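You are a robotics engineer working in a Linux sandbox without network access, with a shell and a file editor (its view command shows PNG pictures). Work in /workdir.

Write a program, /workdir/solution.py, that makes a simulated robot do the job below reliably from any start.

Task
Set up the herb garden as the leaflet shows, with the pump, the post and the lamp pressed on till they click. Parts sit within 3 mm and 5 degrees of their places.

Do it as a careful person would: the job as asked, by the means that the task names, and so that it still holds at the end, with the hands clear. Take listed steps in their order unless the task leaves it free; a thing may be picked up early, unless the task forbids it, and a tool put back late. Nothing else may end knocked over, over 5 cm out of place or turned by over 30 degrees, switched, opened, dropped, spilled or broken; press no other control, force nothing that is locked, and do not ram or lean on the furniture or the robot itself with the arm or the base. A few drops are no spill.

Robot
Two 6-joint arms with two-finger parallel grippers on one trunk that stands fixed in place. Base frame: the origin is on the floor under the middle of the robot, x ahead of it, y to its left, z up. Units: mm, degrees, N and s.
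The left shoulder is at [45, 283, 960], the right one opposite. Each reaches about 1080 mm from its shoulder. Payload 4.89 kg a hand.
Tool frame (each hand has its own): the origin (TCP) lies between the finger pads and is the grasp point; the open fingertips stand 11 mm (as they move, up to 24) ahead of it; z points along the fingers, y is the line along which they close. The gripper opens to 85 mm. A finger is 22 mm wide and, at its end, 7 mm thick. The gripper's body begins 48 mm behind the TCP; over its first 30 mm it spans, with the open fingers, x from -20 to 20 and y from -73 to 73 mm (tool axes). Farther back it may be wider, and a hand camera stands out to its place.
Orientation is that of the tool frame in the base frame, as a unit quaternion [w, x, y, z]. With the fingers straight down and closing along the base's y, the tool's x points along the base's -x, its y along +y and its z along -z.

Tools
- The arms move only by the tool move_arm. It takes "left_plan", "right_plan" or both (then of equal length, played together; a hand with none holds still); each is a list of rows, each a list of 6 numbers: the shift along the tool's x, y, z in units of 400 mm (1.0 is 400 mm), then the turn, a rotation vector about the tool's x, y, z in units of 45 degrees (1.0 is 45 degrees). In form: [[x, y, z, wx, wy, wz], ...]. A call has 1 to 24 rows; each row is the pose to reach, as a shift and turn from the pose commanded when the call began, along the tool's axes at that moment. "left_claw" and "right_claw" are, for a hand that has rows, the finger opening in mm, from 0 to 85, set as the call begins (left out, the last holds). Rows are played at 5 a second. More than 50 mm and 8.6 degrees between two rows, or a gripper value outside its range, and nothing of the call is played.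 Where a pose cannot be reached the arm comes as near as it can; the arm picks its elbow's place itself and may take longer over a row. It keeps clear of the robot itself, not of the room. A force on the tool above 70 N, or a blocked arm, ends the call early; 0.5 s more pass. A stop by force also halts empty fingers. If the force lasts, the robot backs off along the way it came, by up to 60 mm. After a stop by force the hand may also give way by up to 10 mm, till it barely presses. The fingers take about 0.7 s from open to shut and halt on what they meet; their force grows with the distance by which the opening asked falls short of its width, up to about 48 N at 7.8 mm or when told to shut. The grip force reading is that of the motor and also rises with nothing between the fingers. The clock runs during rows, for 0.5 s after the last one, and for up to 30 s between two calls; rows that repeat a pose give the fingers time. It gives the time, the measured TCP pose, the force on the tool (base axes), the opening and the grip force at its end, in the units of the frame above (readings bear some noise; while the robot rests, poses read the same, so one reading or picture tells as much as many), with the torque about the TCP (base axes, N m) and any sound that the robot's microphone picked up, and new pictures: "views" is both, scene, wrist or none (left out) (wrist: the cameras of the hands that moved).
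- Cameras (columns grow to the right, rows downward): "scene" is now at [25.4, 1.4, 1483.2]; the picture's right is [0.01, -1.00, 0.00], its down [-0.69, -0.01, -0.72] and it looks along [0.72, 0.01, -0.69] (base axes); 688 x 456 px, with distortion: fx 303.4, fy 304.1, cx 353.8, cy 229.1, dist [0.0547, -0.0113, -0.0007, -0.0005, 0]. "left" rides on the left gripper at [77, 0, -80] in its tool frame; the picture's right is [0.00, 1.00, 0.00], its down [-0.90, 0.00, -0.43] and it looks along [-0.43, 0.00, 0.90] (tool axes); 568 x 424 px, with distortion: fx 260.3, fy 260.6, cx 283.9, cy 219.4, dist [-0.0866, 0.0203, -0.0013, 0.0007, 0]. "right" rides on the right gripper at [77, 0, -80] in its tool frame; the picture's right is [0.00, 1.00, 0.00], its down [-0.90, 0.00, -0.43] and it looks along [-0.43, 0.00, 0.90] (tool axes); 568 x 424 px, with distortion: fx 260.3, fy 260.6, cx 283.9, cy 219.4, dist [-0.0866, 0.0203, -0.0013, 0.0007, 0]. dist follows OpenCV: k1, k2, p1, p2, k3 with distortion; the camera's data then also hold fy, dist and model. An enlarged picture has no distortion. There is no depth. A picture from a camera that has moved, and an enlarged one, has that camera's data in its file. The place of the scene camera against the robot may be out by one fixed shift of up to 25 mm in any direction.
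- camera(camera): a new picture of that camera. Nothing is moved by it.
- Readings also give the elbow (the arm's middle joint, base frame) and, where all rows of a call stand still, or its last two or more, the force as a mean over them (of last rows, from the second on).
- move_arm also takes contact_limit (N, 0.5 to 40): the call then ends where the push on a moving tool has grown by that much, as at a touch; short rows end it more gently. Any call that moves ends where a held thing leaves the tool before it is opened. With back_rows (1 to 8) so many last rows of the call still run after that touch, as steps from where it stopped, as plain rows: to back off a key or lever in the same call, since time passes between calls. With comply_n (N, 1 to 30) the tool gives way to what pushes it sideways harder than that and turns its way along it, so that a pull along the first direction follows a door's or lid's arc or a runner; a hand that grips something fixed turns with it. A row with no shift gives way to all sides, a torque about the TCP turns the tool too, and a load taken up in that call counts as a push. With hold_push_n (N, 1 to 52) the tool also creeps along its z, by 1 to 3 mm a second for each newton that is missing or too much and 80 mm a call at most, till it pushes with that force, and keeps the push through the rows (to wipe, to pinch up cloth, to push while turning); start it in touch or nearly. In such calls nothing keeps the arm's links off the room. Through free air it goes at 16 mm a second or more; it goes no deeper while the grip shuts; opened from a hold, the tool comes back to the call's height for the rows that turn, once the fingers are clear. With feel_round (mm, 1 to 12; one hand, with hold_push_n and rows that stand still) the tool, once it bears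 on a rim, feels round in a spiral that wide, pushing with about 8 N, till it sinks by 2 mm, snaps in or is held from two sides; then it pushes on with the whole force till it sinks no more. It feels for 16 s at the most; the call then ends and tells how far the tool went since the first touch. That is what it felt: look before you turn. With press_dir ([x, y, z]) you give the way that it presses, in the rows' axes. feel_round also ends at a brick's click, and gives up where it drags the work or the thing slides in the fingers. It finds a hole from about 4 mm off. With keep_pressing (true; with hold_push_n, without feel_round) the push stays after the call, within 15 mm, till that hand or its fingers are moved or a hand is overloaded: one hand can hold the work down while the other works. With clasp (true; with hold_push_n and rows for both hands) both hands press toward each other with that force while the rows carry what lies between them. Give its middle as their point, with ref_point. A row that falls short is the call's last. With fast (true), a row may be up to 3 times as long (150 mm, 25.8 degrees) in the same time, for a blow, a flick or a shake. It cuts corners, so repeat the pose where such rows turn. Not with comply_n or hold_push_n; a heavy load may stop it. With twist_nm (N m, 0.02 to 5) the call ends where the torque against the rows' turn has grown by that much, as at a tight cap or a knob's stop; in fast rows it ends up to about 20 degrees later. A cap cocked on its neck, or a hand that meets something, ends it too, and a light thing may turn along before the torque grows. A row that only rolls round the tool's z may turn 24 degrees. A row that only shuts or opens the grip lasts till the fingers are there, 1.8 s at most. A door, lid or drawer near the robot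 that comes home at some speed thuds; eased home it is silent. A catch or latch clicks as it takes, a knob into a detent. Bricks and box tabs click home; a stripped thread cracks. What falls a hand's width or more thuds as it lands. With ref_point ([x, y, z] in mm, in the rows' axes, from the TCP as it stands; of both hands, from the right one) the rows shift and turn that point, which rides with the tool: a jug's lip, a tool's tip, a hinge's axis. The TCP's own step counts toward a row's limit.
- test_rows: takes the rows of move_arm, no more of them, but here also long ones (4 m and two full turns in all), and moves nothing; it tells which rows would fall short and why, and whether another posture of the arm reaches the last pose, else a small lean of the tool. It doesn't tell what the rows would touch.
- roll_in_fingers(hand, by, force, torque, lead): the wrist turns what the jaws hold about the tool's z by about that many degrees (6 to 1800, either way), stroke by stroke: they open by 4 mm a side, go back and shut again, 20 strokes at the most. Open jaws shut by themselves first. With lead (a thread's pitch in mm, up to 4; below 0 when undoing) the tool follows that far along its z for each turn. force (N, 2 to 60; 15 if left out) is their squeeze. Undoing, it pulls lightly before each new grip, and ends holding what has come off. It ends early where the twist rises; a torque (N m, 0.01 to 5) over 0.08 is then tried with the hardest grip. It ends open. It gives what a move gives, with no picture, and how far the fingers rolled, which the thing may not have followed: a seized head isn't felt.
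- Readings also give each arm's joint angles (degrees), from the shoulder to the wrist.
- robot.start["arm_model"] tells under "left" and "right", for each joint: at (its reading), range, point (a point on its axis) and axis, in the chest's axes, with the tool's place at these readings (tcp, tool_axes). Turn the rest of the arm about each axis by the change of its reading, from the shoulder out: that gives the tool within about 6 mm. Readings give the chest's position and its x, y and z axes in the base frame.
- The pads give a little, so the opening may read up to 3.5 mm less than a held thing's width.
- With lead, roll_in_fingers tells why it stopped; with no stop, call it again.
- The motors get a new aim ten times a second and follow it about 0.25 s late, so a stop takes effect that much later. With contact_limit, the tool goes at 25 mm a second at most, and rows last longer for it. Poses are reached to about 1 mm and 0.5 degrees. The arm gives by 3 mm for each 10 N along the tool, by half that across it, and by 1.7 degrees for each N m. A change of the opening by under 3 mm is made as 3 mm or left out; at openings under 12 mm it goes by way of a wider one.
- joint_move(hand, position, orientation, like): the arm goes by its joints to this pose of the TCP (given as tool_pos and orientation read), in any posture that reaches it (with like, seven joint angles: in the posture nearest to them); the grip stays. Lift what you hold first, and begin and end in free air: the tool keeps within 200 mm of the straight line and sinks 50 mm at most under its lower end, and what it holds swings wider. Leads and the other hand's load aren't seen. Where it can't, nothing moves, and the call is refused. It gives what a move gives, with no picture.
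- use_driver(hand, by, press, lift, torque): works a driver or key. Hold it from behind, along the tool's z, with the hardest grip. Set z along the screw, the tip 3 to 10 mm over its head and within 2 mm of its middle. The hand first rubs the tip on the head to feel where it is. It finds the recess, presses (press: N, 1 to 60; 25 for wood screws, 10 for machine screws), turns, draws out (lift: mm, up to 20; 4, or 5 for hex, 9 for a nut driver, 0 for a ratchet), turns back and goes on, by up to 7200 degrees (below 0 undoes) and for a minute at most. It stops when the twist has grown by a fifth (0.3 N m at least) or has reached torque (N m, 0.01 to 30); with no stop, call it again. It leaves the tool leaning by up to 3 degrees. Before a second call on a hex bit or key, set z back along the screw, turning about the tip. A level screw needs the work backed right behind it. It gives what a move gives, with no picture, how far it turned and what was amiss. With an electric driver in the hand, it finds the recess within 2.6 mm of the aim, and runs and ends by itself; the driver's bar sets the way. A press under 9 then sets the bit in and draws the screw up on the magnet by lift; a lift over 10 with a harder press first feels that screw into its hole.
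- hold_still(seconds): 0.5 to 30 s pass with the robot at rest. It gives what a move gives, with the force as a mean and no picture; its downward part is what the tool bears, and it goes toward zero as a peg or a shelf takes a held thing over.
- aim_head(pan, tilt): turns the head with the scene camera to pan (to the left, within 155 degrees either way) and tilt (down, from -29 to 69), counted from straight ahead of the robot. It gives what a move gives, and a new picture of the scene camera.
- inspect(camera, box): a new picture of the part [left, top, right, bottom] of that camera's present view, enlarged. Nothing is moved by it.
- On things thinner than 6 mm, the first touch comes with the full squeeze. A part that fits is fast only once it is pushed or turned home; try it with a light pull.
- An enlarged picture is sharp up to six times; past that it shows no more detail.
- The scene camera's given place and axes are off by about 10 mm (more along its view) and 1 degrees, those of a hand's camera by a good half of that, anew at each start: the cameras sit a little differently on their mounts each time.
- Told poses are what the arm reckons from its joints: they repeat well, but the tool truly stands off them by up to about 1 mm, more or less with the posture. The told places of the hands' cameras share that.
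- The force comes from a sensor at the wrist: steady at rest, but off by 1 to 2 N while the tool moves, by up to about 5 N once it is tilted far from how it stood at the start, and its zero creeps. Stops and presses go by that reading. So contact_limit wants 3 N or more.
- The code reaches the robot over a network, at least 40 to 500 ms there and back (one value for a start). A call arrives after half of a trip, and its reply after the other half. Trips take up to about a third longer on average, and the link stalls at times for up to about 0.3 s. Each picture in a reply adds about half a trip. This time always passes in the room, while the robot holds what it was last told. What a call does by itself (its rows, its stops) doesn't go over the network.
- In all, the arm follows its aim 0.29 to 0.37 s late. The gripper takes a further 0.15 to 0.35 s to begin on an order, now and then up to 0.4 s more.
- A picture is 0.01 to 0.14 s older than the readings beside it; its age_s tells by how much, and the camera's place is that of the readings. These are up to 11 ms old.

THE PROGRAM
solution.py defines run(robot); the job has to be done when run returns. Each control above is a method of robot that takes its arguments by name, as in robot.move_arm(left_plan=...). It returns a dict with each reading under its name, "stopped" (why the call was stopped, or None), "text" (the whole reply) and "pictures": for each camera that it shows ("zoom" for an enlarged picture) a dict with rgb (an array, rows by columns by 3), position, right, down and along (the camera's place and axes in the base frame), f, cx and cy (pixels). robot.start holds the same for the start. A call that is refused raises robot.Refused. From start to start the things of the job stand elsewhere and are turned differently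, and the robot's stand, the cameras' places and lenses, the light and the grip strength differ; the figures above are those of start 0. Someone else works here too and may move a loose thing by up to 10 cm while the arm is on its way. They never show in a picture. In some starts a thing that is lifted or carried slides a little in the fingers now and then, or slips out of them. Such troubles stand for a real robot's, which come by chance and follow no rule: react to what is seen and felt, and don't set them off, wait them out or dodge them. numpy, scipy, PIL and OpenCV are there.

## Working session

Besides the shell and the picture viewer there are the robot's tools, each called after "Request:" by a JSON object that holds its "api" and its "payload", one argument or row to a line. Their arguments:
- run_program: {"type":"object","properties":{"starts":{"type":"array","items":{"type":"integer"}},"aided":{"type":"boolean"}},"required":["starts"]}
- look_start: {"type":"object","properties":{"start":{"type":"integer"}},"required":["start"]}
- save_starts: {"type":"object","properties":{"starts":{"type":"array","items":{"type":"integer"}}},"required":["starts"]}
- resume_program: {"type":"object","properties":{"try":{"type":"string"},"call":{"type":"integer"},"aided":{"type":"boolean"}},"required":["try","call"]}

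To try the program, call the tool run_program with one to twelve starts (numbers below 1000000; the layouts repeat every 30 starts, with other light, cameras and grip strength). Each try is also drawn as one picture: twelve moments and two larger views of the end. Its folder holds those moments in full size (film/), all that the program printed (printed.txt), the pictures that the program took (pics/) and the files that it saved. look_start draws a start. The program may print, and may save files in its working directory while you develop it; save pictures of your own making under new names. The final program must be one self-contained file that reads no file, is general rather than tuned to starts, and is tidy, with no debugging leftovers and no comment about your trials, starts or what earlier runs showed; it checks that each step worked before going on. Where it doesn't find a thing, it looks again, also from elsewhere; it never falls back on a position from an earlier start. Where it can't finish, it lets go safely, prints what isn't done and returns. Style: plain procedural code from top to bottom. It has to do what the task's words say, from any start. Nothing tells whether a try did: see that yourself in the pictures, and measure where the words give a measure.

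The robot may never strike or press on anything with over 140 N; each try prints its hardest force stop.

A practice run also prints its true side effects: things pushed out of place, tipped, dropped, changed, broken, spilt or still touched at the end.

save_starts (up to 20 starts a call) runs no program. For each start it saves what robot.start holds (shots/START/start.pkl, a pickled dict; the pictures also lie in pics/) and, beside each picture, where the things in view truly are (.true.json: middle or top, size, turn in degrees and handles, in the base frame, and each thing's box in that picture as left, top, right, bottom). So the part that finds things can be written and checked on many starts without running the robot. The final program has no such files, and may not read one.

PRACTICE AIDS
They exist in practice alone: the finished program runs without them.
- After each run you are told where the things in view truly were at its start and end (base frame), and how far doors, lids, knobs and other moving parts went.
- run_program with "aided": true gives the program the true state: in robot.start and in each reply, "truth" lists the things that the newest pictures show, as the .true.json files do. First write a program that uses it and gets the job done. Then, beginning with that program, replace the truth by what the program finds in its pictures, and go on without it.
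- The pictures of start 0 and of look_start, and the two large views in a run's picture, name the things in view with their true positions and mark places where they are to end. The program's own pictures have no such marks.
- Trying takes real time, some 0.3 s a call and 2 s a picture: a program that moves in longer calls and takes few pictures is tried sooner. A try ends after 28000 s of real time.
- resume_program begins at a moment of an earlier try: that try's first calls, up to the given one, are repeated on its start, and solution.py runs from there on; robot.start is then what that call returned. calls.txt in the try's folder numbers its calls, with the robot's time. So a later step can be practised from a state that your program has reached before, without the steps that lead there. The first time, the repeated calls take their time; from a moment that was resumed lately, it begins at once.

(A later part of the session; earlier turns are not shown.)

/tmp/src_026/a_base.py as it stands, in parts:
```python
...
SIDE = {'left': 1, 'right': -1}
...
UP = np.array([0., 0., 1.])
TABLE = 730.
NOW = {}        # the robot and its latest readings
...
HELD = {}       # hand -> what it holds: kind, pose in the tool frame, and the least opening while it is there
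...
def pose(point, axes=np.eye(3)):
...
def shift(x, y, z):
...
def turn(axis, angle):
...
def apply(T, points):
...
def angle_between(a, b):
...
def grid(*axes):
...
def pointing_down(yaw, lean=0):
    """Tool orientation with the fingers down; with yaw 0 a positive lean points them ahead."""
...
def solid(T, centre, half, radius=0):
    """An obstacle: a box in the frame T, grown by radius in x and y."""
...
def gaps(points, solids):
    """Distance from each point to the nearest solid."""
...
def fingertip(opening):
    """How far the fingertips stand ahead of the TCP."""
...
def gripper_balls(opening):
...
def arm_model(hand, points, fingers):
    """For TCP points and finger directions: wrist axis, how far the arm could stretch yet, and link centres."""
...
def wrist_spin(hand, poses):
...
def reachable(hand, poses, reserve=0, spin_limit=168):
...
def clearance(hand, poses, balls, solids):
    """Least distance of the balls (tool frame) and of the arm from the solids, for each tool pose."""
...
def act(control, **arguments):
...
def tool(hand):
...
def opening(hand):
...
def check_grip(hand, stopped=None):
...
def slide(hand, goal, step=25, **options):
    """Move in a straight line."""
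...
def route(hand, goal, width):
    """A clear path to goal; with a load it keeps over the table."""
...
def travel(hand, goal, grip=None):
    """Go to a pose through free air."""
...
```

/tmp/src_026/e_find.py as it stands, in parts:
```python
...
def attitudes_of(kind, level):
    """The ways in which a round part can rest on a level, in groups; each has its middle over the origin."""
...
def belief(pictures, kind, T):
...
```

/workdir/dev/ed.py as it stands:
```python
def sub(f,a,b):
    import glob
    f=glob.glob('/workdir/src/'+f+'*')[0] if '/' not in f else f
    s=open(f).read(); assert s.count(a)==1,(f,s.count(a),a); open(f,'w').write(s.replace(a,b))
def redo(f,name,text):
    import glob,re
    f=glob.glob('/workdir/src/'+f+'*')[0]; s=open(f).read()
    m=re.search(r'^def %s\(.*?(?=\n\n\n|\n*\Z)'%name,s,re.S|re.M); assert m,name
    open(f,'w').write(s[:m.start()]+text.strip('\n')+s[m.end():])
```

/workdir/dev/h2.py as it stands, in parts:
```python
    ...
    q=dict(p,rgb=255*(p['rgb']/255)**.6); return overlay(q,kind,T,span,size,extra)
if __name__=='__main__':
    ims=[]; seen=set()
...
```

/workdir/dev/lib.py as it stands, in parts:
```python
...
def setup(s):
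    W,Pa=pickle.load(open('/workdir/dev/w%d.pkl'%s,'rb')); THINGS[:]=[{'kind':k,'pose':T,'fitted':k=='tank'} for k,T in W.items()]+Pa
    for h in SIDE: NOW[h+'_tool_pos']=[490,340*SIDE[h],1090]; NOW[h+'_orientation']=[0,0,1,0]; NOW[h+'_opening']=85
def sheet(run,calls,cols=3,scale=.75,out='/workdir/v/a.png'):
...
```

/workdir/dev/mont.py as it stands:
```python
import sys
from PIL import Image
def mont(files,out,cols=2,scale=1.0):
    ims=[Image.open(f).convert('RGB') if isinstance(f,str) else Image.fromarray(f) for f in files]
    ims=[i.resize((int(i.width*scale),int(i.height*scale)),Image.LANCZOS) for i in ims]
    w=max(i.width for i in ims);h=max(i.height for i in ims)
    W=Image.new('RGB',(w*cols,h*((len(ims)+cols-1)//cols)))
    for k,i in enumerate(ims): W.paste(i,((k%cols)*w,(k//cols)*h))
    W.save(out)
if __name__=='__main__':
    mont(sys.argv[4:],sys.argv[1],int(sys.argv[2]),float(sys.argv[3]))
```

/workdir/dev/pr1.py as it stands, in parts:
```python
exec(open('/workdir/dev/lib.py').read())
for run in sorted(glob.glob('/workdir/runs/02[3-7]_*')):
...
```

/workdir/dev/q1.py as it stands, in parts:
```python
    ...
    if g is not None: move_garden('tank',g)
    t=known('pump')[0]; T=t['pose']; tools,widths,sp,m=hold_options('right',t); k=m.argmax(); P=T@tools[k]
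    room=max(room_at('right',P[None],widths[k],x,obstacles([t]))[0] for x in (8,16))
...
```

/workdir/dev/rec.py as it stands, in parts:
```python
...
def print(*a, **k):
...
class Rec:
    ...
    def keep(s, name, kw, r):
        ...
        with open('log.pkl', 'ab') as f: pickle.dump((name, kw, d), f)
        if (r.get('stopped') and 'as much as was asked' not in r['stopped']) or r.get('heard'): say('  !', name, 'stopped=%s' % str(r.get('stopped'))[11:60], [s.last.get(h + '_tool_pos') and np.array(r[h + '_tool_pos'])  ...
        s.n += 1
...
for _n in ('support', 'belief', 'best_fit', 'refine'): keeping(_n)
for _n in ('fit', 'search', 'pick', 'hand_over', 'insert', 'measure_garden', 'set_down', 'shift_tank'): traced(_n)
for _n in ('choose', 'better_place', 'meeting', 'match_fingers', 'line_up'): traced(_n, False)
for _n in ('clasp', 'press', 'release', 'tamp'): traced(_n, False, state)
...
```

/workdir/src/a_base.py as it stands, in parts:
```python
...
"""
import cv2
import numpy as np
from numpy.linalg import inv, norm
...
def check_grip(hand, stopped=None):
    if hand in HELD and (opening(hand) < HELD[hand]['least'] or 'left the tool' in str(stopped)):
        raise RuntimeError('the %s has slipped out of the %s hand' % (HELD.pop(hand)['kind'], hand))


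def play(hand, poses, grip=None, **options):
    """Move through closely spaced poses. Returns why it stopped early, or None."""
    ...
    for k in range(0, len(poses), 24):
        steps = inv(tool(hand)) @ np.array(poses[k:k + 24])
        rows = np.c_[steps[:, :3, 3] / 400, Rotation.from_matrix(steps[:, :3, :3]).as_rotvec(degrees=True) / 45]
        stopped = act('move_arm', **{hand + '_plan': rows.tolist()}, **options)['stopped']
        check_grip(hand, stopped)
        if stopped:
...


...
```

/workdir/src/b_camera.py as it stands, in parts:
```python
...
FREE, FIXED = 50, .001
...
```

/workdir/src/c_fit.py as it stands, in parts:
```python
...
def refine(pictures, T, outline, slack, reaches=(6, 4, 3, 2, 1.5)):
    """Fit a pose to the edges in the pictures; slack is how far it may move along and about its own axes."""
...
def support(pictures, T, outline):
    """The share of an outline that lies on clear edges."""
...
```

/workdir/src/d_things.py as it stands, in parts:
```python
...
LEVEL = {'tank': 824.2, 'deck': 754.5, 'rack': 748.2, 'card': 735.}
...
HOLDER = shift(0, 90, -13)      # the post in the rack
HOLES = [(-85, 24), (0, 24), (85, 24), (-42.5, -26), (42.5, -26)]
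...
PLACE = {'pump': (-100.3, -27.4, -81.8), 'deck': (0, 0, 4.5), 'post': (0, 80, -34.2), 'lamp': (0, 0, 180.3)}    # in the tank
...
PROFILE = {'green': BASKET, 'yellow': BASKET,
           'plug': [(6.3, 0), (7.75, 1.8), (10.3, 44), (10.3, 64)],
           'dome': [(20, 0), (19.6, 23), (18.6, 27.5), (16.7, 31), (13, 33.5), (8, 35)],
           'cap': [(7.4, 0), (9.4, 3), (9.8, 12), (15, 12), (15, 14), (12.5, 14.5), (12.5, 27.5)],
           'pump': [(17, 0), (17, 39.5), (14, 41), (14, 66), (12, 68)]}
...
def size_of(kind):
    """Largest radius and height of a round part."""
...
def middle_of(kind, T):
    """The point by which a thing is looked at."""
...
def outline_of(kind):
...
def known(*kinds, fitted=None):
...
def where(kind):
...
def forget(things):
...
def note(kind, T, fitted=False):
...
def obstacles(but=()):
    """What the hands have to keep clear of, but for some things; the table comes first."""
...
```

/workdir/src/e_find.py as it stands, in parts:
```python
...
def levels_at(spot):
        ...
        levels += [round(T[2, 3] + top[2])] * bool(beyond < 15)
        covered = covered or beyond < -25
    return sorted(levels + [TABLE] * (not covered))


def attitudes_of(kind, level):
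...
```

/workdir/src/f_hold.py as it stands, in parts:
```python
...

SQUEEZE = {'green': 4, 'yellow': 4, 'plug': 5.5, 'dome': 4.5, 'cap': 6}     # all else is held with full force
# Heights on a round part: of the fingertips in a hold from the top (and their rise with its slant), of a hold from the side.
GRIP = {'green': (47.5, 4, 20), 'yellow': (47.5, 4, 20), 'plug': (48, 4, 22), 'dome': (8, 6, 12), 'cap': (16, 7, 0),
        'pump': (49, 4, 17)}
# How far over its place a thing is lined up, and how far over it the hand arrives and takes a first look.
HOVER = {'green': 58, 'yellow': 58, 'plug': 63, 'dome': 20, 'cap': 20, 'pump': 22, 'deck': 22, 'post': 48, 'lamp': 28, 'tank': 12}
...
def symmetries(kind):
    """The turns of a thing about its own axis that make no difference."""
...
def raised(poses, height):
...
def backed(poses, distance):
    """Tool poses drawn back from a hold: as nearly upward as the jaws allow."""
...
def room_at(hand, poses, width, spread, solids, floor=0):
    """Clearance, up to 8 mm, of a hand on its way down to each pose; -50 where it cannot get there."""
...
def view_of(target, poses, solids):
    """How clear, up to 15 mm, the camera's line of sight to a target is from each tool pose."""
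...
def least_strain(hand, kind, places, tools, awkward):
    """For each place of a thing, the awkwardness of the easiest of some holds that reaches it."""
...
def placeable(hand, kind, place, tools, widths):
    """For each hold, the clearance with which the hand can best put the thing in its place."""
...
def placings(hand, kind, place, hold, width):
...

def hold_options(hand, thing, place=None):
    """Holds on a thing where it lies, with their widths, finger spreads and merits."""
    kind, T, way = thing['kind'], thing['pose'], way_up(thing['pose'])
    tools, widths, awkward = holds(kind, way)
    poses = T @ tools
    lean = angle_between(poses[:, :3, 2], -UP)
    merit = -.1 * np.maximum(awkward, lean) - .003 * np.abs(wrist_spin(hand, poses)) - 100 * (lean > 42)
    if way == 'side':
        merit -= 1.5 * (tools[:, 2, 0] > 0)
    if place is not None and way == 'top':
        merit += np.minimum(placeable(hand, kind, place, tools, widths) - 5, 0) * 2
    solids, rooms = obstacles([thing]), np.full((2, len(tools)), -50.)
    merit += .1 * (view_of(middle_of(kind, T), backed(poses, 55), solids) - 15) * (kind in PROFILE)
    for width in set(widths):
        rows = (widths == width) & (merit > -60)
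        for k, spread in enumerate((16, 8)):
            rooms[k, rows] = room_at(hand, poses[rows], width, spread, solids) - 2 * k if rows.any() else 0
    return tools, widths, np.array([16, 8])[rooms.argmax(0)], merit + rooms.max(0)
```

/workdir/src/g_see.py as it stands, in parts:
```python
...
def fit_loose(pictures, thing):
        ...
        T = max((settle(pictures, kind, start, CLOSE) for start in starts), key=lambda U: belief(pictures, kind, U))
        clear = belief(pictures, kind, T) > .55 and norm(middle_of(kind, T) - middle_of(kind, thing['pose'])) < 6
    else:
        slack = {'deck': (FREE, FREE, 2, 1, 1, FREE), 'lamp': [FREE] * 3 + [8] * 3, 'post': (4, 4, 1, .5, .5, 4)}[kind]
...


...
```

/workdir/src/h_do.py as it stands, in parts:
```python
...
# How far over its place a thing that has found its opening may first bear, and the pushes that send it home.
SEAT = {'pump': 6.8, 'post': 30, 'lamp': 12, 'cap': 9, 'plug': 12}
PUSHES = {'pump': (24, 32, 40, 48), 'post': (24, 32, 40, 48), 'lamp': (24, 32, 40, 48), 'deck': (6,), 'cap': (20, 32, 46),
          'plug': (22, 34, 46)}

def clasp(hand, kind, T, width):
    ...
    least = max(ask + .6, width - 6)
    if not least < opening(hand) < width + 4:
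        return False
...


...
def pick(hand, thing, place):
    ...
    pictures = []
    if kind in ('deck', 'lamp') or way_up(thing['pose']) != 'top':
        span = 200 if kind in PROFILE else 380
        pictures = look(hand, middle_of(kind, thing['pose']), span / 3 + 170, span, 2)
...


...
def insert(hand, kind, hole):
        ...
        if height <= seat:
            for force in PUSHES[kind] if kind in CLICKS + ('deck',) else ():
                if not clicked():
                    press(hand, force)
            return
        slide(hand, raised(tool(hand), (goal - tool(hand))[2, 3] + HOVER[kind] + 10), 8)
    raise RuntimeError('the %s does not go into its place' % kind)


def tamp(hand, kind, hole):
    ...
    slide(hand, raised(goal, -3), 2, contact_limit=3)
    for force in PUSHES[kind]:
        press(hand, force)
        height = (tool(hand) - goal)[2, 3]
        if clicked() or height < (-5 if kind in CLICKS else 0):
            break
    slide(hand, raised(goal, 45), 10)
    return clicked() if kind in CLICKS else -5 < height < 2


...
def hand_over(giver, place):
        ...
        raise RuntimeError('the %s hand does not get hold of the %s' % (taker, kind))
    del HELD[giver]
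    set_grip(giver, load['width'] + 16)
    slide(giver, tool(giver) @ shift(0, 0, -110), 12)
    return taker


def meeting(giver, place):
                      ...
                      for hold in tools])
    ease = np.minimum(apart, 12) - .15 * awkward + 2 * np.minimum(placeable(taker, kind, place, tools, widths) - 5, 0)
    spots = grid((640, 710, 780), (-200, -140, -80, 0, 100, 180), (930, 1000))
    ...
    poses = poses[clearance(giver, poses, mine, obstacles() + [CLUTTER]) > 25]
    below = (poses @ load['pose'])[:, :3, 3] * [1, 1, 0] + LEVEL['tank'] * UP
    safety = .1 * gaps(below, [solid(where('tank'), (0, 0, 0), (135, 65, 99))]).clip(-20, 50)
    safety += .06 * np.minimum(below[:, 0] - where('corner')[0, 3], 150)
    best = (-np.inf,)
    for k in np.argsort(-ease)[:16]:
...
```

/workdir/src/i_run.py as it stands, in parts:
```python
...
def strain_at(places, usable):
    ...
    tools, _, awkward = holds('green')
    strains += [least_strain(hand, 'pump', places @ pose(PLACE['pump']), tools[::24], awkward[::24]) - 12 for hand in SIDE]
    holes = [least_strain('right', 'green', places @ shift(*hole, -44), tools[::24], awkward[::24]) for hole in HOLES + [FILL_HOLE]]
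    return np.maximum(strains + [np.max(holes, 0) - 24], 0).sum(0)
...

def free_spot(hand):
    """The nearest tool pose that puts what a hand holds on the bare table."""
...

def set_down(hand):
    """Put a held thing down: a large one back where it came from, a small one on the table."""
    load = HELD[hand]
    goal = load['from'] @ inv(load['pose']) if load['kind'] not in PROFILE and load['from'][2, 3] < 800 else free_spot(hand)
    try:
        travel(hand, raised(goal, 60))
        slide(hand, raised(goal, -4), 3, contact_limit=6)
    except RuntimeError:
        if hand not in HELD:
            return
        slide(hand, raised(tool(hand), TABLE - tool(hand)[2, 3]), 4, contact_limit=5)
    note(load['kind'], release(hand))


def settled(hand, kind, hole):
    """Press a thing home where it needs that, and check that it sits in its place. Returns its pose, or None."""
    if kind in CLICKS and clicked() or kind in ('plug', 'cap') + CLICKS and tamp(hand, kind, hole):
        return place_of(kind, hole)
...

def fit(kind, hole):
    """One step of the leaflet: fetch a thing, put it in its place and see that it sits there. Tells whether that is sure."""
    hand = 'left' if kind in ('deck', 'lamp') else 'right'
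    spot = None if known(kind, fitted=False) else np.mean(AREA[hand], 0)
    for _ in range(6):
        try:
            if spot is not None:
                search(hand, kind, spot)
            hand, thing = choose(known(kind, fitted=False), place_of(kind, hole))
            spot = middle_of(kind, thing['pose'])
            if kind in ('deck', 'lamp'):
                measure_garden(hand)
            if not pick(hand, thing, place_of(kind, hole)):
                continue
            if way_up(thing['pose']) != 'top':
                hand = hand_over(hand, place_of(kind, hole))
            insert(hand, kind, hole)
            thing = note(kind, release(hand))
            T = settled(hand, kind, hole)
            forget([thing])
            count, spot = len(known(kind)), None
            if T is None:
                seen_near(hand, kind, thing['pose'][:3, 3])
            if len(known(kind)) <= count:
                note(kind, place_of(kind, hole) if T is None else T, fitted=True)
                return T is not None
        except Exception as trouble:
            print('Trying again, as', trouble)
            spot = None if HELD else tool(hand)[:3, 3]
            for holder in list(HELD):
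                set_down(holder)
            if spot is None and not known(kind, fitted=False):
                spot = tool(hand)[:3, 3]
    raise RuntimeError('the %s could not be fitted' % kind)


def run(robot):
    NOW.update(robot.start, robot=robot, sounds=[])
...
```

View /workdir/v/a.png

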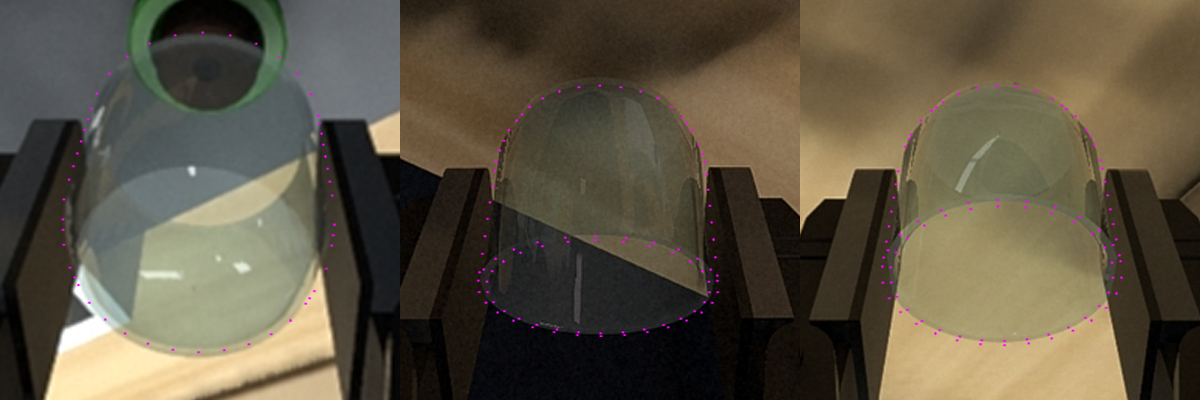

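```bash
cd /workdir && mkdir -p dev/bak && cp -r src dev/bak/src_027
python3 - <<'E'
exec(open('/workdir/dev/ed.py').read())
sub('a','import cv2\n','from functools import lru_cache\n\nimport cv2\n')
sub('f',"""'dome': 4.5, 'cap': 6}     # all else is held with full force
# Heights on a round part: of the fingertips in a hold from the top (and their rise with its slant), of a hold from the side.
GRIP = {'green': (47.5, 4, 20), 'yellow': (47.5, 4, 20), 'plug': (48, 4, 22), 'dome': (8, 6, 12), 'cap': (16, 7, 0),
        'pump': (49, 4, 17)}
""","""'dome': 2.2, 'cap': 6}     # all else is held with full force
SLANTS = (0, 12, -12, 24, -24, 36, -36)
# Heights on a round part: of the fingertips in a hold from the top (and their rise with its slant), of holds from the side.
TIPS = {'green': (47.5, 4), 'yellow': (47.5, 4), 'plug': (48, 4), 'dome': (8, 6), 'cap': (16, 7), 'pump': (49, 4)}
WAISTS = {'green': (52,), 'yellow': (52,), 'plug': (50, 25), 'dome': (18,), 'cap': (26,), 'pump': (24, 56)}
""")
redo('f','holds','''
def round_pinches(kind, way):
    """Ways to pinch a round part: height on its axis, depth of the fingertips, width, slant, and roll of the jaws."""
    def width_at(*heights):
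        return 2 * np.interp(heights, *np.transpose(PROFILE[kind])[::-1]).max()

    if way == 'top':
        tips, rise = TIPS[kind]
        return [(tips + rise * np.tan(np.radians(abs(s))), 0, width_at(tips + 5), s, 0) for s in SLANTS]
    if way == 'foot':
        return [(11 if kind == 'cap' else 14, 0, width_at(10), 180 + s, 0) for s in SLANTS]
    radius, height = size_of(kind)
    rows = [(height / 2, min(radius - 4, 9), height, 90, roll) for roll in (90, -90)]
    for waist in WAISTS[kind]:
        for slant in (36, 48, 60, 70, 80, 90, 105, 120):
            lean, width = np.radians(abs(90 - slant)), width_at(waist - 30 * (slant > 90), waist - 11, waist)
            depth = min((width / 2 - 3 - 11 * np.sin(lean)) / np.cos(lean), 9)
            rows += [(waist, depth, width, sign * slant, 0) for sign in (1, -1)]
    return rows


@lru_cache(None)
def holds(kind, way='top'):
    """All holds on a thing from its top, side or foot: tool poses in its frame, widths, and how awkward they are."""
    if kind in PROFILE:
        rows = [((0, 0, height), depth, width, yaw, slant, roll)
                for height, depth, width, slant, roll in round_pinches(kind, way) for yaw in range(0, 360, 15)]
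    elif way == 'side' and kind == 'post':
        rows = [((0, 0, 110), depth - abs(s) / 6, width, yaw + flip, side + s, 0)
                for depth, width, yaw in ((7, 12, 0), (3.5, 20, 90)) for flip in (0, 180) for s in SLANTS for side in (90, -90)]
    else:
        pinches = {'tank': [((0, 77.5, -15), 12, 31, 0)],
                   'deck': [((0, -26, 10), 6, 12, 90), ((0, -26, 10), 6, 38, 0)],
                   'post': [((0, 0, 188), 12, 12, 0), ((0, 0, 188), 12, 20, 90)],
                   'lamp': [((0, y, -8), 9, 32, 90) for y in (76, 52)]}[kind]
        rows = [(point, depth - abs(s) / 8, width, yaw + flip, s, 0) for point, depth, width, yaw in pinches
                for flip in (0, 180) for s in SLANTS if kind != 'post' or s > -20]     # the post's foot has to stay in view
    tools = np.array([pose(point) @ pointing_down(yaw, slant) @ shift(0, 0, depth - fingertip(width)) @ turn('z', roll)
                      for point, depth, width, yaw, slant, roll in rows])
    widths, slants = (np.array([row[k] for row in rows], float) for k in (2, 4))
    awkward = np.abs((slants + 45) % 90 - 45)
    if kind in PROFILE and way == 'side':       # best are those by which it can be stood on the table
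        balls = gripper_balls(widths[-1])
        room = (tools[:, 2, :3] @ balls[:, :3].T + tools[:, 2, 3:] - balls[:, 3] - 5 * (balls[:, 3] > 10)).min(1)
        awkward = np.where((room > 2) & (np.abs(slants) < 75), 0, 45) + 15 * (widths == size_of(kind)[1])
    if kind == 'lamp':
        awkward += 14 * (tools[:, 1, 0] < 0) + np.array([6 * (row[0][1] < 70) for row in rows])
    return tools, widths, awkward
''')
redo('f','hold_options','''
def hold_options(hand, thing, place=None):
    """Holds on a thing where it lies, with their widths, finger spreads and merits."""
    kind, T, way = thing['kind'], thing['pose'], way_up(thing['pose'])
    tools, widths, awkward = holds(kind, way)
    poses = T @ tools
    lean = angle_between(poses[:, :3, 2], -UP)
    merit = -.003 * np.abs(wrist_spin(hand, poses))
    if kind in PROFILE and way == 'side':
        merit -= .1 * awkward + .03 * lean + .06 * np.abs(angle_between(poses[:, :3, 1], UP) - 90) + 100 * (lean > 57)
    else:
        merit -= .1 * np.maximum(awkward, lean) + 100 * (lean > 42) + 1.5 * (tools[:, 2, 0] > 0) * (way == 'side')
    if place is not None and way == 'top':      # a round part can be set down and taken anew
        merit += np.clip(placeable(hand, kind, place, tools, widths) - 5, -4 if kind in PROFILE else -99, 0) * 2
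    solids, rooms = obstacles([thing]), np.full((2, len(tools)), -50.)
    merit += .1 * (view_of(middle_of(kind, T), backed(poses, 55), solids) - 15) * (kind in PROFILE)
    for width in set(widths):
        rows = (widths == width) & (merit > -60)
        for k, spread in enumerate((16, 8)):
            rooms[k, rows] = room_at(hand, poses[rows], width, spread, solids) - 2 * k if rows.any() else 0
    rooms += 3 * np.minimum(rooms, 0)
    return tools, widths, np.array([16, 8])[rooms.argmax(0)], merit + rooms.max(0)


def well_held(hand, place):
    """Whether the hold on a round part is about as good for fitting it as any."""
    load = HELD[hand]
    kind = load['kind']

    def merit(room, slant):
        return 2 * np.minimum(room - 5, 0) - .5 * np.maximum(slant - (12 if kind == 'pump' else 24), 0)

    tools, widths, slants = holds(kind)
    room = placings(hand, kind, place, inv(load['pose']), load['width'])[1].max()
    return merit(room, angle_between(load['pose'][:3, 2], -UP)) > merit(placeable('right', kind, place, tools, widths), slants).max() - 4


def resting_place(hand):
    """The tool pose that rests a held round part on a bare patch of the table: on its foot, if the hold allows."""
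    load = HELD[hand]
    kind, hold, solids = load['kind'], inv(load['pose']), obstacles()
    spots = grid(np.arange(45, 400, 15) + where('corner')[0, 3], range(-520, 521, 15), [TABLE + 20])
    space = gaps(spots, solids[1:])
    spare = np.min([arm_model(side, spots + 120 * UP, np.tile(-UP, (len(spots), 1)))[1] for side in (hand, 'right')], 0)
    merit = .15 * np.minimum(space, 75) + .05 * np.minimum(spots[:, 0] - where('corner')[0, 3], 130) + .2 * np.minimum(spare - 20, 0)
    merit -= .012 * norm(spots - tool(hand)[:3, 3], axis=1) + 100 * (space < size_of(kind)[0] + 16)
    chosen = np.argsort(-merit)[:120:2]
    best = (-np.inf,)
    for group, penalty in zip(attitudes_of(kind, TABLE), (0, 9, 9)):
        turned = (np.array(group)[:, None] @ symmetries(kind) @ hold).reshape(-1, 4, 4)
        lean = angle_between(turned[:, :3, 2], -UP)
        if lean.min() < 76:
            poses = (np.array([shift(x, y, 0) for x, y, _ in spots[chosen]])[:, None] @ turned[lean < lean.min() + .1]).reshape(-1, 4, 4)
            spins = wrist_spin(hand, np.vstack([poses, [tool(hand)]]))
            total = np.repeat(merit[chosen], len(poses) // len(chosen)) - penalty - .05 * lean.min() - .006 * np.abs(spins[:-1] - spins[-1])
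            total += 3 * (room_at(hand, poses, load['width'], 10, solids[1:]) - 8) - 50 * ~reachable(hand, raised(poses, 100), 10, 160)
            total -= 20 * (clearance(hand, poses, gripper_balls(load['width']), solids[:1]) < 1)
            best = max(best, (total.max(), poses[total.argmax()]), key=lambda option: option[0])
    return best[1]
''')
# finding the pump in the tank
sub('e',"""        covered = covered or beyond < -25
""","""        covered = covered or beyond < -25
    seat = apply(where('tank'), PLACE['pump'])
    levels += [round(seat[2] + 3)] * bool(norm(spot - seat[:2]) < 30)
""")
redo('e','settle','''
def in_tank(T):
    return (np.abs(apply(inv(where('tank')), T[:3, 3]) + 50 * UP) < (132, 62, 50)).all()


def settle(pictures, kind, T, reaches=(4, 3, 2, 1.5)):
    """Fit a round part that stands or lies near a pose; in the tank it may be perched on the seat."""
    slack = (2, 4, 4, 8, 4) if abs(T[2, 2]) < .95 else (4, 4, 3, 3, 3) if in_tank(T) else (4, 4, 1, .5, .5)
    return refine(pictures, T, outline_of(kind), (*slack, FIXED), reaches)
''')
sub('g',"""        clear = belief(pictures, kind, T) > .55 and norm(middle_of(kind, T) - middle_of(kind, thing['pose'])) < 6
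""","""        clear = belief(pictures, kind, T) > .55 or support(pictures, T, outline_of(kind)) > .62
        clear = clear and norm(middle_of(kind, T) - middle_of(kind, thing['pose'])) < 6
""")
sub('h',"""way_up(thing['pose']) != 'top':
        span""","""way_up(thing['pose']) != 'top' or in_tank(thing['pose']):
        span""")
sub('h',"least < opening(hand) < width + 4:","least < opening(hand) < width + 6.5:")
sub('h',"""PUSHES = {'pump': (24, 32, 40, 48), 'post': (24, 32, 40, 48), 'lamp': (24, 32, 40, 48), 'deck': (6,), 'cap': (20, 32, 46),
          'plug': (22, 34, 46)}""","""PUSHES = dict.fromkeys(CLICKS, (12, 22, 30, 38, 45, 52)) | {'deck': (6,), 'cap': (20, 32, 46), 'plug': (22, 34, 46)}""")
sub('h',"'cap': 9, 'plug': 12}","'cap': 9, 'plug': 12, 'dome': 3.6}")
sub('a','''def play(hand, poses, grip=None, **options):''','''def rows_of(steps):
    return np.c_[steps[:, :3, 3] / 400, Rotation.from_matrix(steps[:, :3, :3]).as_rotvec(degrees=True) / 45].tolist()


def play(hand, poses, grip=None, **options):''')
sub('a','''        steps = inv(tool(hand)) @ np.array(poses[k:k + 24])
        rows = np.c_[steps[:, :3, 3] / 400, Rotation.from_matrix(steps[:, :3, :3]).as_rotvec(degrees=True) / 45]
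        stopped = act('move_arm', **{hand + '_plan': rows.tolist()}, **options)['stopped']
''','''        rows = rows_of(inv(tool(hand)) @ np.array(poses[k:k + 24]))
        stopped = act('move_arm', **{hand + '_plan': rows}, **options)['stopped']
''')
redo('h','press','''
def press(hand, force, step=np.eye(4), **options):
    down = tool(hand)[:3, :3].T @ -UP
    reply = act('move_arm', **{hand + '_plan': rows_of(np.array([step] * 7))}, hold_push_n=force, press_dir=down.tolist(), **options)
    check_grip(hand, reply['stopped'])


def press_home(hand, kind, depth=-np.inf):
    """Press harder and harder, till a click or down to a depth, and make up for the arm's giving way. Returns the height reached."""
    upright, steps = tool(hand), np.eye(4)
    for force in PUSHES[kind]:
        step = inv(tool(hand)) @ raised(upright, (tool(hand) - upright)[2, 3]) if kind in CLICKS else np.eye(4)
        press(hand, force, step)
        steps, reached = steps @ step, tool(hand)[2, 3]
        if clicked() or reached < depth:
            break
    if force > 10:
        press(hand, 3, inv(steps))
    return reached
''')
sub('h','''            for force in PUSHES[kind] if kind in CLICKS + ('deck',) else ():
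                if not clicked():
                    press(hand, force)
            return
''','''            if kind in CLICKS + ('deck',) and not clicked():
                press_home(hand, kind)
            if kind != 'pump' or clicked() or attempt:
                return
''')
sub('h','''    for force in PUSHES[kind]:
        press(hand, force)
        height = (tool(hand) - goal)[2, 3]
        if clicked() or height < (-5 if kind in CLICKS else 0):
            break
    slide(hand, raised(goal, 45), 10)
''','''    height = press_home(hand, kind, goal[2, 3] - 5 * (kind in CLICKS)) - goal[2, 3]
    slide(hand, raised(goal, 45), 10)
''')
sub('h','''    del HELD[giver]
''','''    del HELD[giver]
    HELD[taker]['from'] = where('rack') @ HOLDER
''')
sub('h',"ease = np.minimum(apart, 12) - .15 * awkward + 2 * np.minimum(placeable(taker, kind, place, tools, widths) - 5, 0)",
 "ease = np.minimum(apart, 12) - .2 * awkward - 200 * (apart < 1)\n    ease += 2 * np.clip(placeable(taker, kind, place, tools, widths) - 5, -4 if kind in PROFILE else -99, 0)")
sub('h','''    below = (poses @ load['pose'])[:, :3, 3] * [1, 1, 0] + LEVEL['tank'] * UP
    safety = .1 * gaps(below, [solid(where('tank'), (0, 0, 0), (135, 65, 99))]).clip(-20, 50)
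    safety += .06 * np.minimum(below[:, 0] - where('corner')[0, 3], 150)
''','''    ends = (poses @ load['pose'])[:, :3, 3]
    ways = ends[:, None] + np.linspace(0, .8, 9)[:, None] * (tool(giver)[:3, 3] - ends)[:, None]
    safety = .1 * gaps(ways, [solid(where('tank'), (0, 0, 0), (135, 65, 999))]).min(1).clip(-20, 50)
    safety += .06 * np.minimum(ends[:, 0] - where('corner')[0, 3], 150)
''')
sub('i',"""    strains += [least_strain(hand, 'pump', places @ pose(PLACE['pump']), tools[::24], awkward[::24]) - 12 for hand in SIDE]
""","""    strains.append(least_strain('right', 'pump', places @ pose(PLACE['pump']), tools[::24], awkward[::24]) - 12)
""")
redo('i','free_spot','@@')
sub('i','@@\n\n\n','')
redo('i','set_down','''
def set_down(hand):
    """Put a held thing down: a round part on the bare table, any other back where it came from."""
    load = HELD[hand]
    kind = load['kind']
    try:
        goal = resting_place(hand) if kind in PROFILE else load['from'] @ inv(load['pose'])
        travel(hand, raised(goal, 45))
        slide(hand, raised(goal, -8), 3, contact_limit=4)
    except RuntimeError:
        if hand not in HELD:
            raise
        slide(hand, raised(tool(hand), TABLE - tool(hand)[2, 3]), 4, contact_limit=5)
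        goal = tool(hand)
    release(hand)
    return note(kind, goal @ load['pose'])
''')
redo('i','fit','''
def fit(kind, hole):
    """One step of the leaflet: fetch a thing, put it in its place and see that it sits there. Tells whether that is sure."""
    hand = 'left' if kind in ('deck', 'lamp') else 'right'
    spot = None if known(kind, fitted=False) else np.mean(AREA[hand], 0)
    for attempt in range(12):
        try:
            for holder in list(HELD):
                set_down(holder)
                spot = None
            if spot is not None:
                search(hand, kind, spot)
            hand, thing = choose(known(kind, fitted=False), place_of(kind, hole))
            spot = middle_of(kind, thing['pose'])
            if kind in ('deck', 'lamp'):
                measure_garden(hand)
            if not pick(hand, thing, place_of(kind, hole)):
                continue
            if way_up(thing['pose']) == 'foot' or way_up(thing['pose']) == 'side' and kind == 'post':
                hand = hand_over(hand, place_of(kind, hole))
            if kind in PROFILE and not well_held(hand, place_of(kind, hole)):
                continue
            insert(hand, kind, hole)
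            thing = note(kind, release(hand))
            T = settled(hand, kind, hole)
            forget([thing])
            count, spot = len(known(kind)), None
            if T is None:
                seen_near(hand, kind, thing['pose'][:3, 3])
            if len(known(kind)) <= count:
                note(kind, place_of(kind, hole) if T is None else T, fitted=True)
                return T is not None
        except Exception as trouble:
            print('Trying again, as', trouble)
            spot = NOW.pop('lost at', tool(hand)[:3, 3])
    raise RuntimeError('the %s could not be fitted' % kind)
''')
sub('a',"""        raise RuntimeError('the %s has slipped""","""        NOW['lost at'] = tool(hand)[:3, 3]
        raise RuntimeError('the %s has slipped""")
sub('/workdir/dev/rec.py',"'meeting', 'match_fingers', 'line_up')","'meeting', 'match_fingers', 'line_up', 'well_held', 'resting_place')")
E
cat > dev/q2.py <<'E'
exec(open('/workdir/dev/lib.py').read())
def put(h,T):
    NOW[h+'_tool_pos']=list(T[:3,3]); x,y,z,w=Rotation.from_matrix(T[:3,:3]).as_quat(); NOW[h+'_orientation']=[w,x,y,z]
def chain(t,place,h='right'):
    out=''
    for n in range(3):
        kind=t['kind']; tools,widths,sp,m=hold_options(h,t,place); k=m.argmax(); P=t['pose']@tools[k]
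        room=room_at(h,P[None],widths[k],sp[k],obstacles([t]))[0]
        out+=' [%s w%.0f sl%.0f lean%.0f room%.0f m%.0f]'%(way_up(t['pose']),widths[k],np.copysign(angle_between(tools[k][:3,2],-UP),-tools[k][2,0]),angle_between(P[:3,2],-UP),room,m[k])
        if way_up(t['pose'])=='foot': break
        forget([t]); HELD[h]={'kind':kind,'pose':inv(tools[k]),'width':widths[k]}; put(h,raised(P,30)); NOW[h+'_opening']=widths[k]
        if well_held(h,place): HELD.clear(); break
        t0=time.time(); G=resting_place(h); T=G@inv(tools[k]); out+=' -> %s %.1fs'%(middle_of(kind,T)[:2].round(),time.time()-t0)
        try: t0=time.time(); p=route(h,raised(G,45),widths[k]); out+=' path %d z%.0f %.1fs'%(len(p),p[:,2,3].max(),time.time()-t0)
        except RuntimeError: out+=' NO WAY'
        HELD.clear(); t=note(kind,T)
    return out
if __name__=='__main__' and sys.argv[0].endswith('q2.py'):
  for s in map(int,sys.argv[1:]):
    setup(s); g=better_place()
    if g is not None: move_garden('tank',g)
    print(s,'M' if g is not None else '',chain(known('pump')[0],place_of('pump',None)),flush=True)
    for t in known('green','yellow','dome','plug'):
        if way_up(t['pose'])=='side':
            if not known('deck',fitted=True): forget(known('deck')); note('deck',place_of('deck',None),True)
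            print('   ',t['kind'],chain(t,place_of(t['kind'],HOLES[1])),flush=True)
E
export OMP_NUM_THREADS=1; (python3 dev/q2.py $(seq 0 14) > /tmp/a.txt 2>&1 & python3 dev/q2.py $(seq 15 29) > /tmp/b.txt 2>&1; wait); cat /tmp/a.txt /tmp/b.txt
```

```text
0 M  [top w28 sl0 lean0 room8 m8]
1   [side w34 sl105 lean13 room6 m2] -> [ 940. -460.] 0.4s path 19 z1008 1.4s [side w34 sl105 lean15 room8 m3] -> [ 940. -460.] 0.4s path 2 z806 0.0s [side w34 sl105 lean15 room8 m3] -> [ 940. -460.] 0.4s path 2 z806 0.0s
2   [side w34 sl-90 lean15 room8 m2] -> [ 940. -385.] 0.3s path 8 z841 1.3s [side w34 sl-90 lean0 room8 m3] -> [ 940. -400.] 0.3s path 2 z806 0.0s [side w34 sl-90 lean0 room8 m3] -> [ 940. -415.] 0.3s path 2 z806 0.0s
3   [side w34 sl-90 lean1 room8 m3] -> [ 940. -370.] 0.3s path 5 z806 0.0s [side w34 sl-90 lean0 room8 m3] -> [ 940. -370.] 0.2s path 2 z806 0.0s [side w34 sl-90 lean0 room8 m3] -> [ 940. -370.] 0.3s path 2 z806 0.0s
    dome  [side w40 sl-60 lean30 room8 m2] -> [ 745. -490.] 0.4s path 41 z997 0.6s [top w40 sl-36 lean36 room8 m4] -> [ 715. -475.] 0.5s path 4 z806 0.0s [top w40 sl-24 lean24 room7 m4]
4 M  [side w34 sl105 lean7 room6 m1] -> [ 940. -520.] 0.5s path 20 z1023 1.4s [side w34 sl105 lean15 room8 m3] -> [ 940. -520.] 0.5s path 2 z806 0.0s [side w34 sl105 lean15 room8 m3] -> [ 940. -520.] 0.5s path 2 z806 0.0s
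5   [side w34 sl90 lean6 room8 m3] -> [ 940. -400.] 0.3s path 2 z806 0.0s [side w28 sl90 lean0 room8 m3] -> [ 940. -445.] 0.3s path 19 z807 0.0s [side w28 sl90 lean0 room8 m3] -> [ 940. -415.] 0.2s path 2 z807 0.0s
6   [side w28 sl80 lean11 room8 m3] -> [ 790. -490.] 0.3s path 26 z929 1.4s [side w28 sl-70 lean20 room8 m7] -> [ 655. -520.] 0.4s path 33 z977 0.9s [top w28 sl24 lean24 room8 m5] -> [ 745. -520.] 0.4s path 14 z1004 0.8s
    green  [side w58 sl90 lean17 room4 m-3] -> [625. -55.] 0.3s path 11 z859 0.0s [side w34 sl90 lean9 room8 m3] -> [625. -55.] 0.3s path 2 z807 0.0s [side w34 sl90 lean9 room8 m3] -> [625. -55.] 0.3s path 2 z807 0.0s
7   [side w28 sl90 lean1 room8 m3] -> [ 955. -355.] 0.2s path 17 z837 1.5s [side w28 sl-70 lean25 room7 m6] -> [ 685. -490.] 0.3s path 23 z979 1.0s [top w28 sl-36 lean36 room8 m4] -> [ 715. -475.] 0.5s path 2 z846 0.0s
8   [side w28 sl-90 lean3 room8 m3] -> [ 885. -130.] 0.5s path 24 z938 1.5s [side w28 sl-90 lean0 room8 m3] -> [ 885. -130.] 0.5s path 2 z807 0.0s [side w28 sl-90 lean0 room8 m3] -> [ 885. -130.] 0.5s path 2 z807 0.0s
    dome  [side w40 sl-60 lean30 room5 m-1] -> [750. 125.] 0.4s path 38 z980 0.2s [top w40 sl12 lean12 room8 m7]
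9   [side w34 sl-90 lean1 room8 m3] -> [ 940. -370.] 0.3s path 9 z836 1.3s [side w34 sl-90 lean0 room8 m3] -> [ 940. -385.] 0.3s path 2 z806 0.0s [side w34 sl-90 lean0 room8 m3] -> [ 955. -400.] 0.2s path 7 z806 0.0s
10 M  [side w34 sl105 lean21 room7 m1] -> [ 930. -430.] 0.3s path 36 z1023 2.1s [side w34 sl105 lean15 room8 m3] -> [ 870. -430.] 0.3s path 11 z866 1.1s [side w34 sl105 lean15 room8 m3] -> [ 870. -430.] 0.3s path 2 z806 0.0s
11 M  [side w34 sl90 lean2 room6 m-1] -> [ 940. -385.] 0.3s path 3 z806 0.0s [side w34 sl-90 lean0 room8 m3] -> [ 940. -400.] 0.3s path 2 z806 0.0s [side w34 sl-90 lean0 room8 m3] -> [ 940. -415.] 0.3s path 2 z806 0.0s
12   [side w28 sl-80 lean17 room8 m2] -> [ 780. -430.] 0.2s path 34 z998 2.0s [side w28 sl-80 lean10 room8 m3] -> [ 780. -430.] 0.2s path 2 z807 0.0s [side w28 sl-80 lean10 room8 m3] -> [ 780. -430.] 0.2s path 2 z807 0.0s
13   [side w34 sl105 lean16 room4 m-1] -> [ 880. -115.] 0.5s path 24 z989 1.6s [side w34 sl-105 lean15 room8 m3] -> [ 880. -115.] 0.5s path 2 z806 0.0s [side w34 sl-105 lean15 room8 m3] -> [ 880. -115.] 0.5s path 2 z806 0.0s
14 M  [side w28 sl-70 lean1 room8 m8] -> [ 720. -520.] 0.5s path 30 z975 2.0s [top w28 sl24 lean24 room8 m5]
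15 M  [side w34 sl-90 lean2 room8 m3] -> [ 750. -415.] 0.2s path 25 z927 1.7s [side w34 sl105 lean15 room4 m-1] -> [ 825. -430.] 0.3s path 16 z983 1.1s [side w34 sl105 lean15 room8 m3] -> [ 840. -430.] 0.3s path 2 z806 0.0s
16 M  [side w68 sl90 lean15 room8 m1] -> [ 765. -415.] 0.2s path 16 z927 1.1s [side w28 sl60 lean33 room6 m4] -> [ 795. -475.] 0.5s path 31 z1003 1.9s [top w28 sl24 lean24 room8 m5] -> [ 795. -475.] 0.3s path 2 z848 0.0s
17 M  [side w28 sl90 lean1 room8 m1] -> [ 940. -370.] 0.3s path 14 z937 1.3s [side w28 sl90 lean0 room8 m3] -> [ 940. -370.] 0.3s path 2 z807 0.0s [side w28 sl90 lean0 room8 m3] -> [ 940. -370.] 0.3s path 2 z807 0.0s
18 M  [side w68 sl90 lean30 room4 m-3] -> [ 940. -355.] 0.3s path 18 z1017 1.3s [side w68 sl90 lean0 room8 m2] -> [ 940. -355.] 0.2s path 2 z800 0.0s [side w68 sl90 lean0 room8 m2] -> [ 940. -355.] 0.2s path 2 z800 0.0s
19 M  [side w34 sl-70 lean36 room-2 m-17] -> [ 760. -445.] 0.3s path 22 z1007 1.5s [side w28 sl-70 lean20 room8 m7] -> [ 700. -490.] 0.4s path 33 z959 2.0s [top w28 sl36 lean36 room8 m0] -> [ 715. -475.] 0.5s path 2 z846 0.0s
20 M  [side w68 sl90 lean16 room8 m1] -> [ 940. -355.] 0.3s path 14 z930 0.8s [side w28 sl90 lean0 room8 m3] -> [ 940. -385.] 0.3s path 2 z807 0.0s [side w28 sl90 lean0 room8 m3] -> [ 940. -445.] 0.3s path 19 z807 0.0s
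21 M  [side w34 sl120 lean6 room8 m3] -> [ 765. -460.] 0.5s path 16 z924 1.5s [side w34 sl120 lean30 room8 m2] -> [ 765. -460.] 0.5s path 2 z804 0.0s [side w34 sl120 lean30 room8 m2] -> [ 765. -460.] 0.5s path 2 z804 0.0s
22 M  [side w34 sl-70 lean22 room8 m3] -> [ 940. -520.] 0.5s path 28 z951 1.8s [side w28 sl-70 lean20 room8 m7] -> [ 940. -520.] 0.5s path 2 z807 0.0s [side w28 sl-70 lean20 room8 m7] -> [ 940. -520.] 0.5s path 2 z807 0.0s
23   [side w34 sl-105 lean9 room8 m3] -> [ 825. -430.] 0.3s path 14 z910 1.4s [side w34 sl120 lean30 room8 m2] -> [ 825. -445.] 0.3s path 2 z804 0.0s [side w34 sl120 lean30 room8 m2] -> [ 825. -445.] 0.3s path 2 z804 0.0s
24 M  [side w34 sl120 lean4 room8 m3] -> [ 930. -505.] 0.4s path 21 z896 1.6s [side w34 sl120 lean30 room8 m2] -> [ 930. -520.] 0.4s path 2 z804 0.0s [side w34 sl120 lean30 room8 m2] -> [ 930. -520.] 0.4s path 2 z804 0.0s
25   [side w68 sl90 lean15 room8 m1] -> [ 940. -340.] 0.2s path 6 z800 1.2s [side w28 sl90 lean0 room8 m3] -> [ 940. -370.] 0.2s path 5 z807 0.0s [side w28 sl90 lean0 room8 m3] -> [ 940. -370.] 0.2s path 2 z807 0.0s
26 M  [side w28 sl-80 lean12 room8 m3] -> [ 940. -430.] 0.2s path 29 z837 2.1s [side w28 sl-70 lean20 room8 m7] -> [ 700. -490.] 0.3s path 34 z1017 1.9s [top w28 sl36 lean36 room8 m4] -> [ 715. -475.] 0.5s path 2 z846 0.0s
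27 M  [side w34 sl90 lean4 room8 m3] -> [ 940. -400.] 0.3s path 2 z806 0.0s [side w28 sl90 lean0 room8 m3] -> [ 940. -400.] 0.3s path 3 z807 0.0s [side w28 sl90 lean0 room8 m3] -> [ 940. -400.] 0.3s path 2 z807 0.0s
28   [side w68 sl90 lean16 room5 m-2] -> [ 900. -145.] 0.4s path 25 z930 1.7s [side w28 sl90 lean0 room8 m3] -> [ 915. -130.] 0.4s path 20 z837 0.0s [side w28 sl90 lean0 room8 m3] -> [ 915. -130.] 0.4s path 2 z807 0.0s
    dome  [side w40 sl-60 lean30 room8 m2] -> [ 900. -520.] 0.5s path 12 z837 0.0s [side w40 sl80 lean10 room8 m3] -> [ 900. -520.] 0.3s path 2 z808 0.0s [side w40 sl80 lean10 room8 m3] -> [ 900. -520.] 0.3s path 2 z808 0.0s
29   [top w28 sl24 lean24 room8 m6]
```

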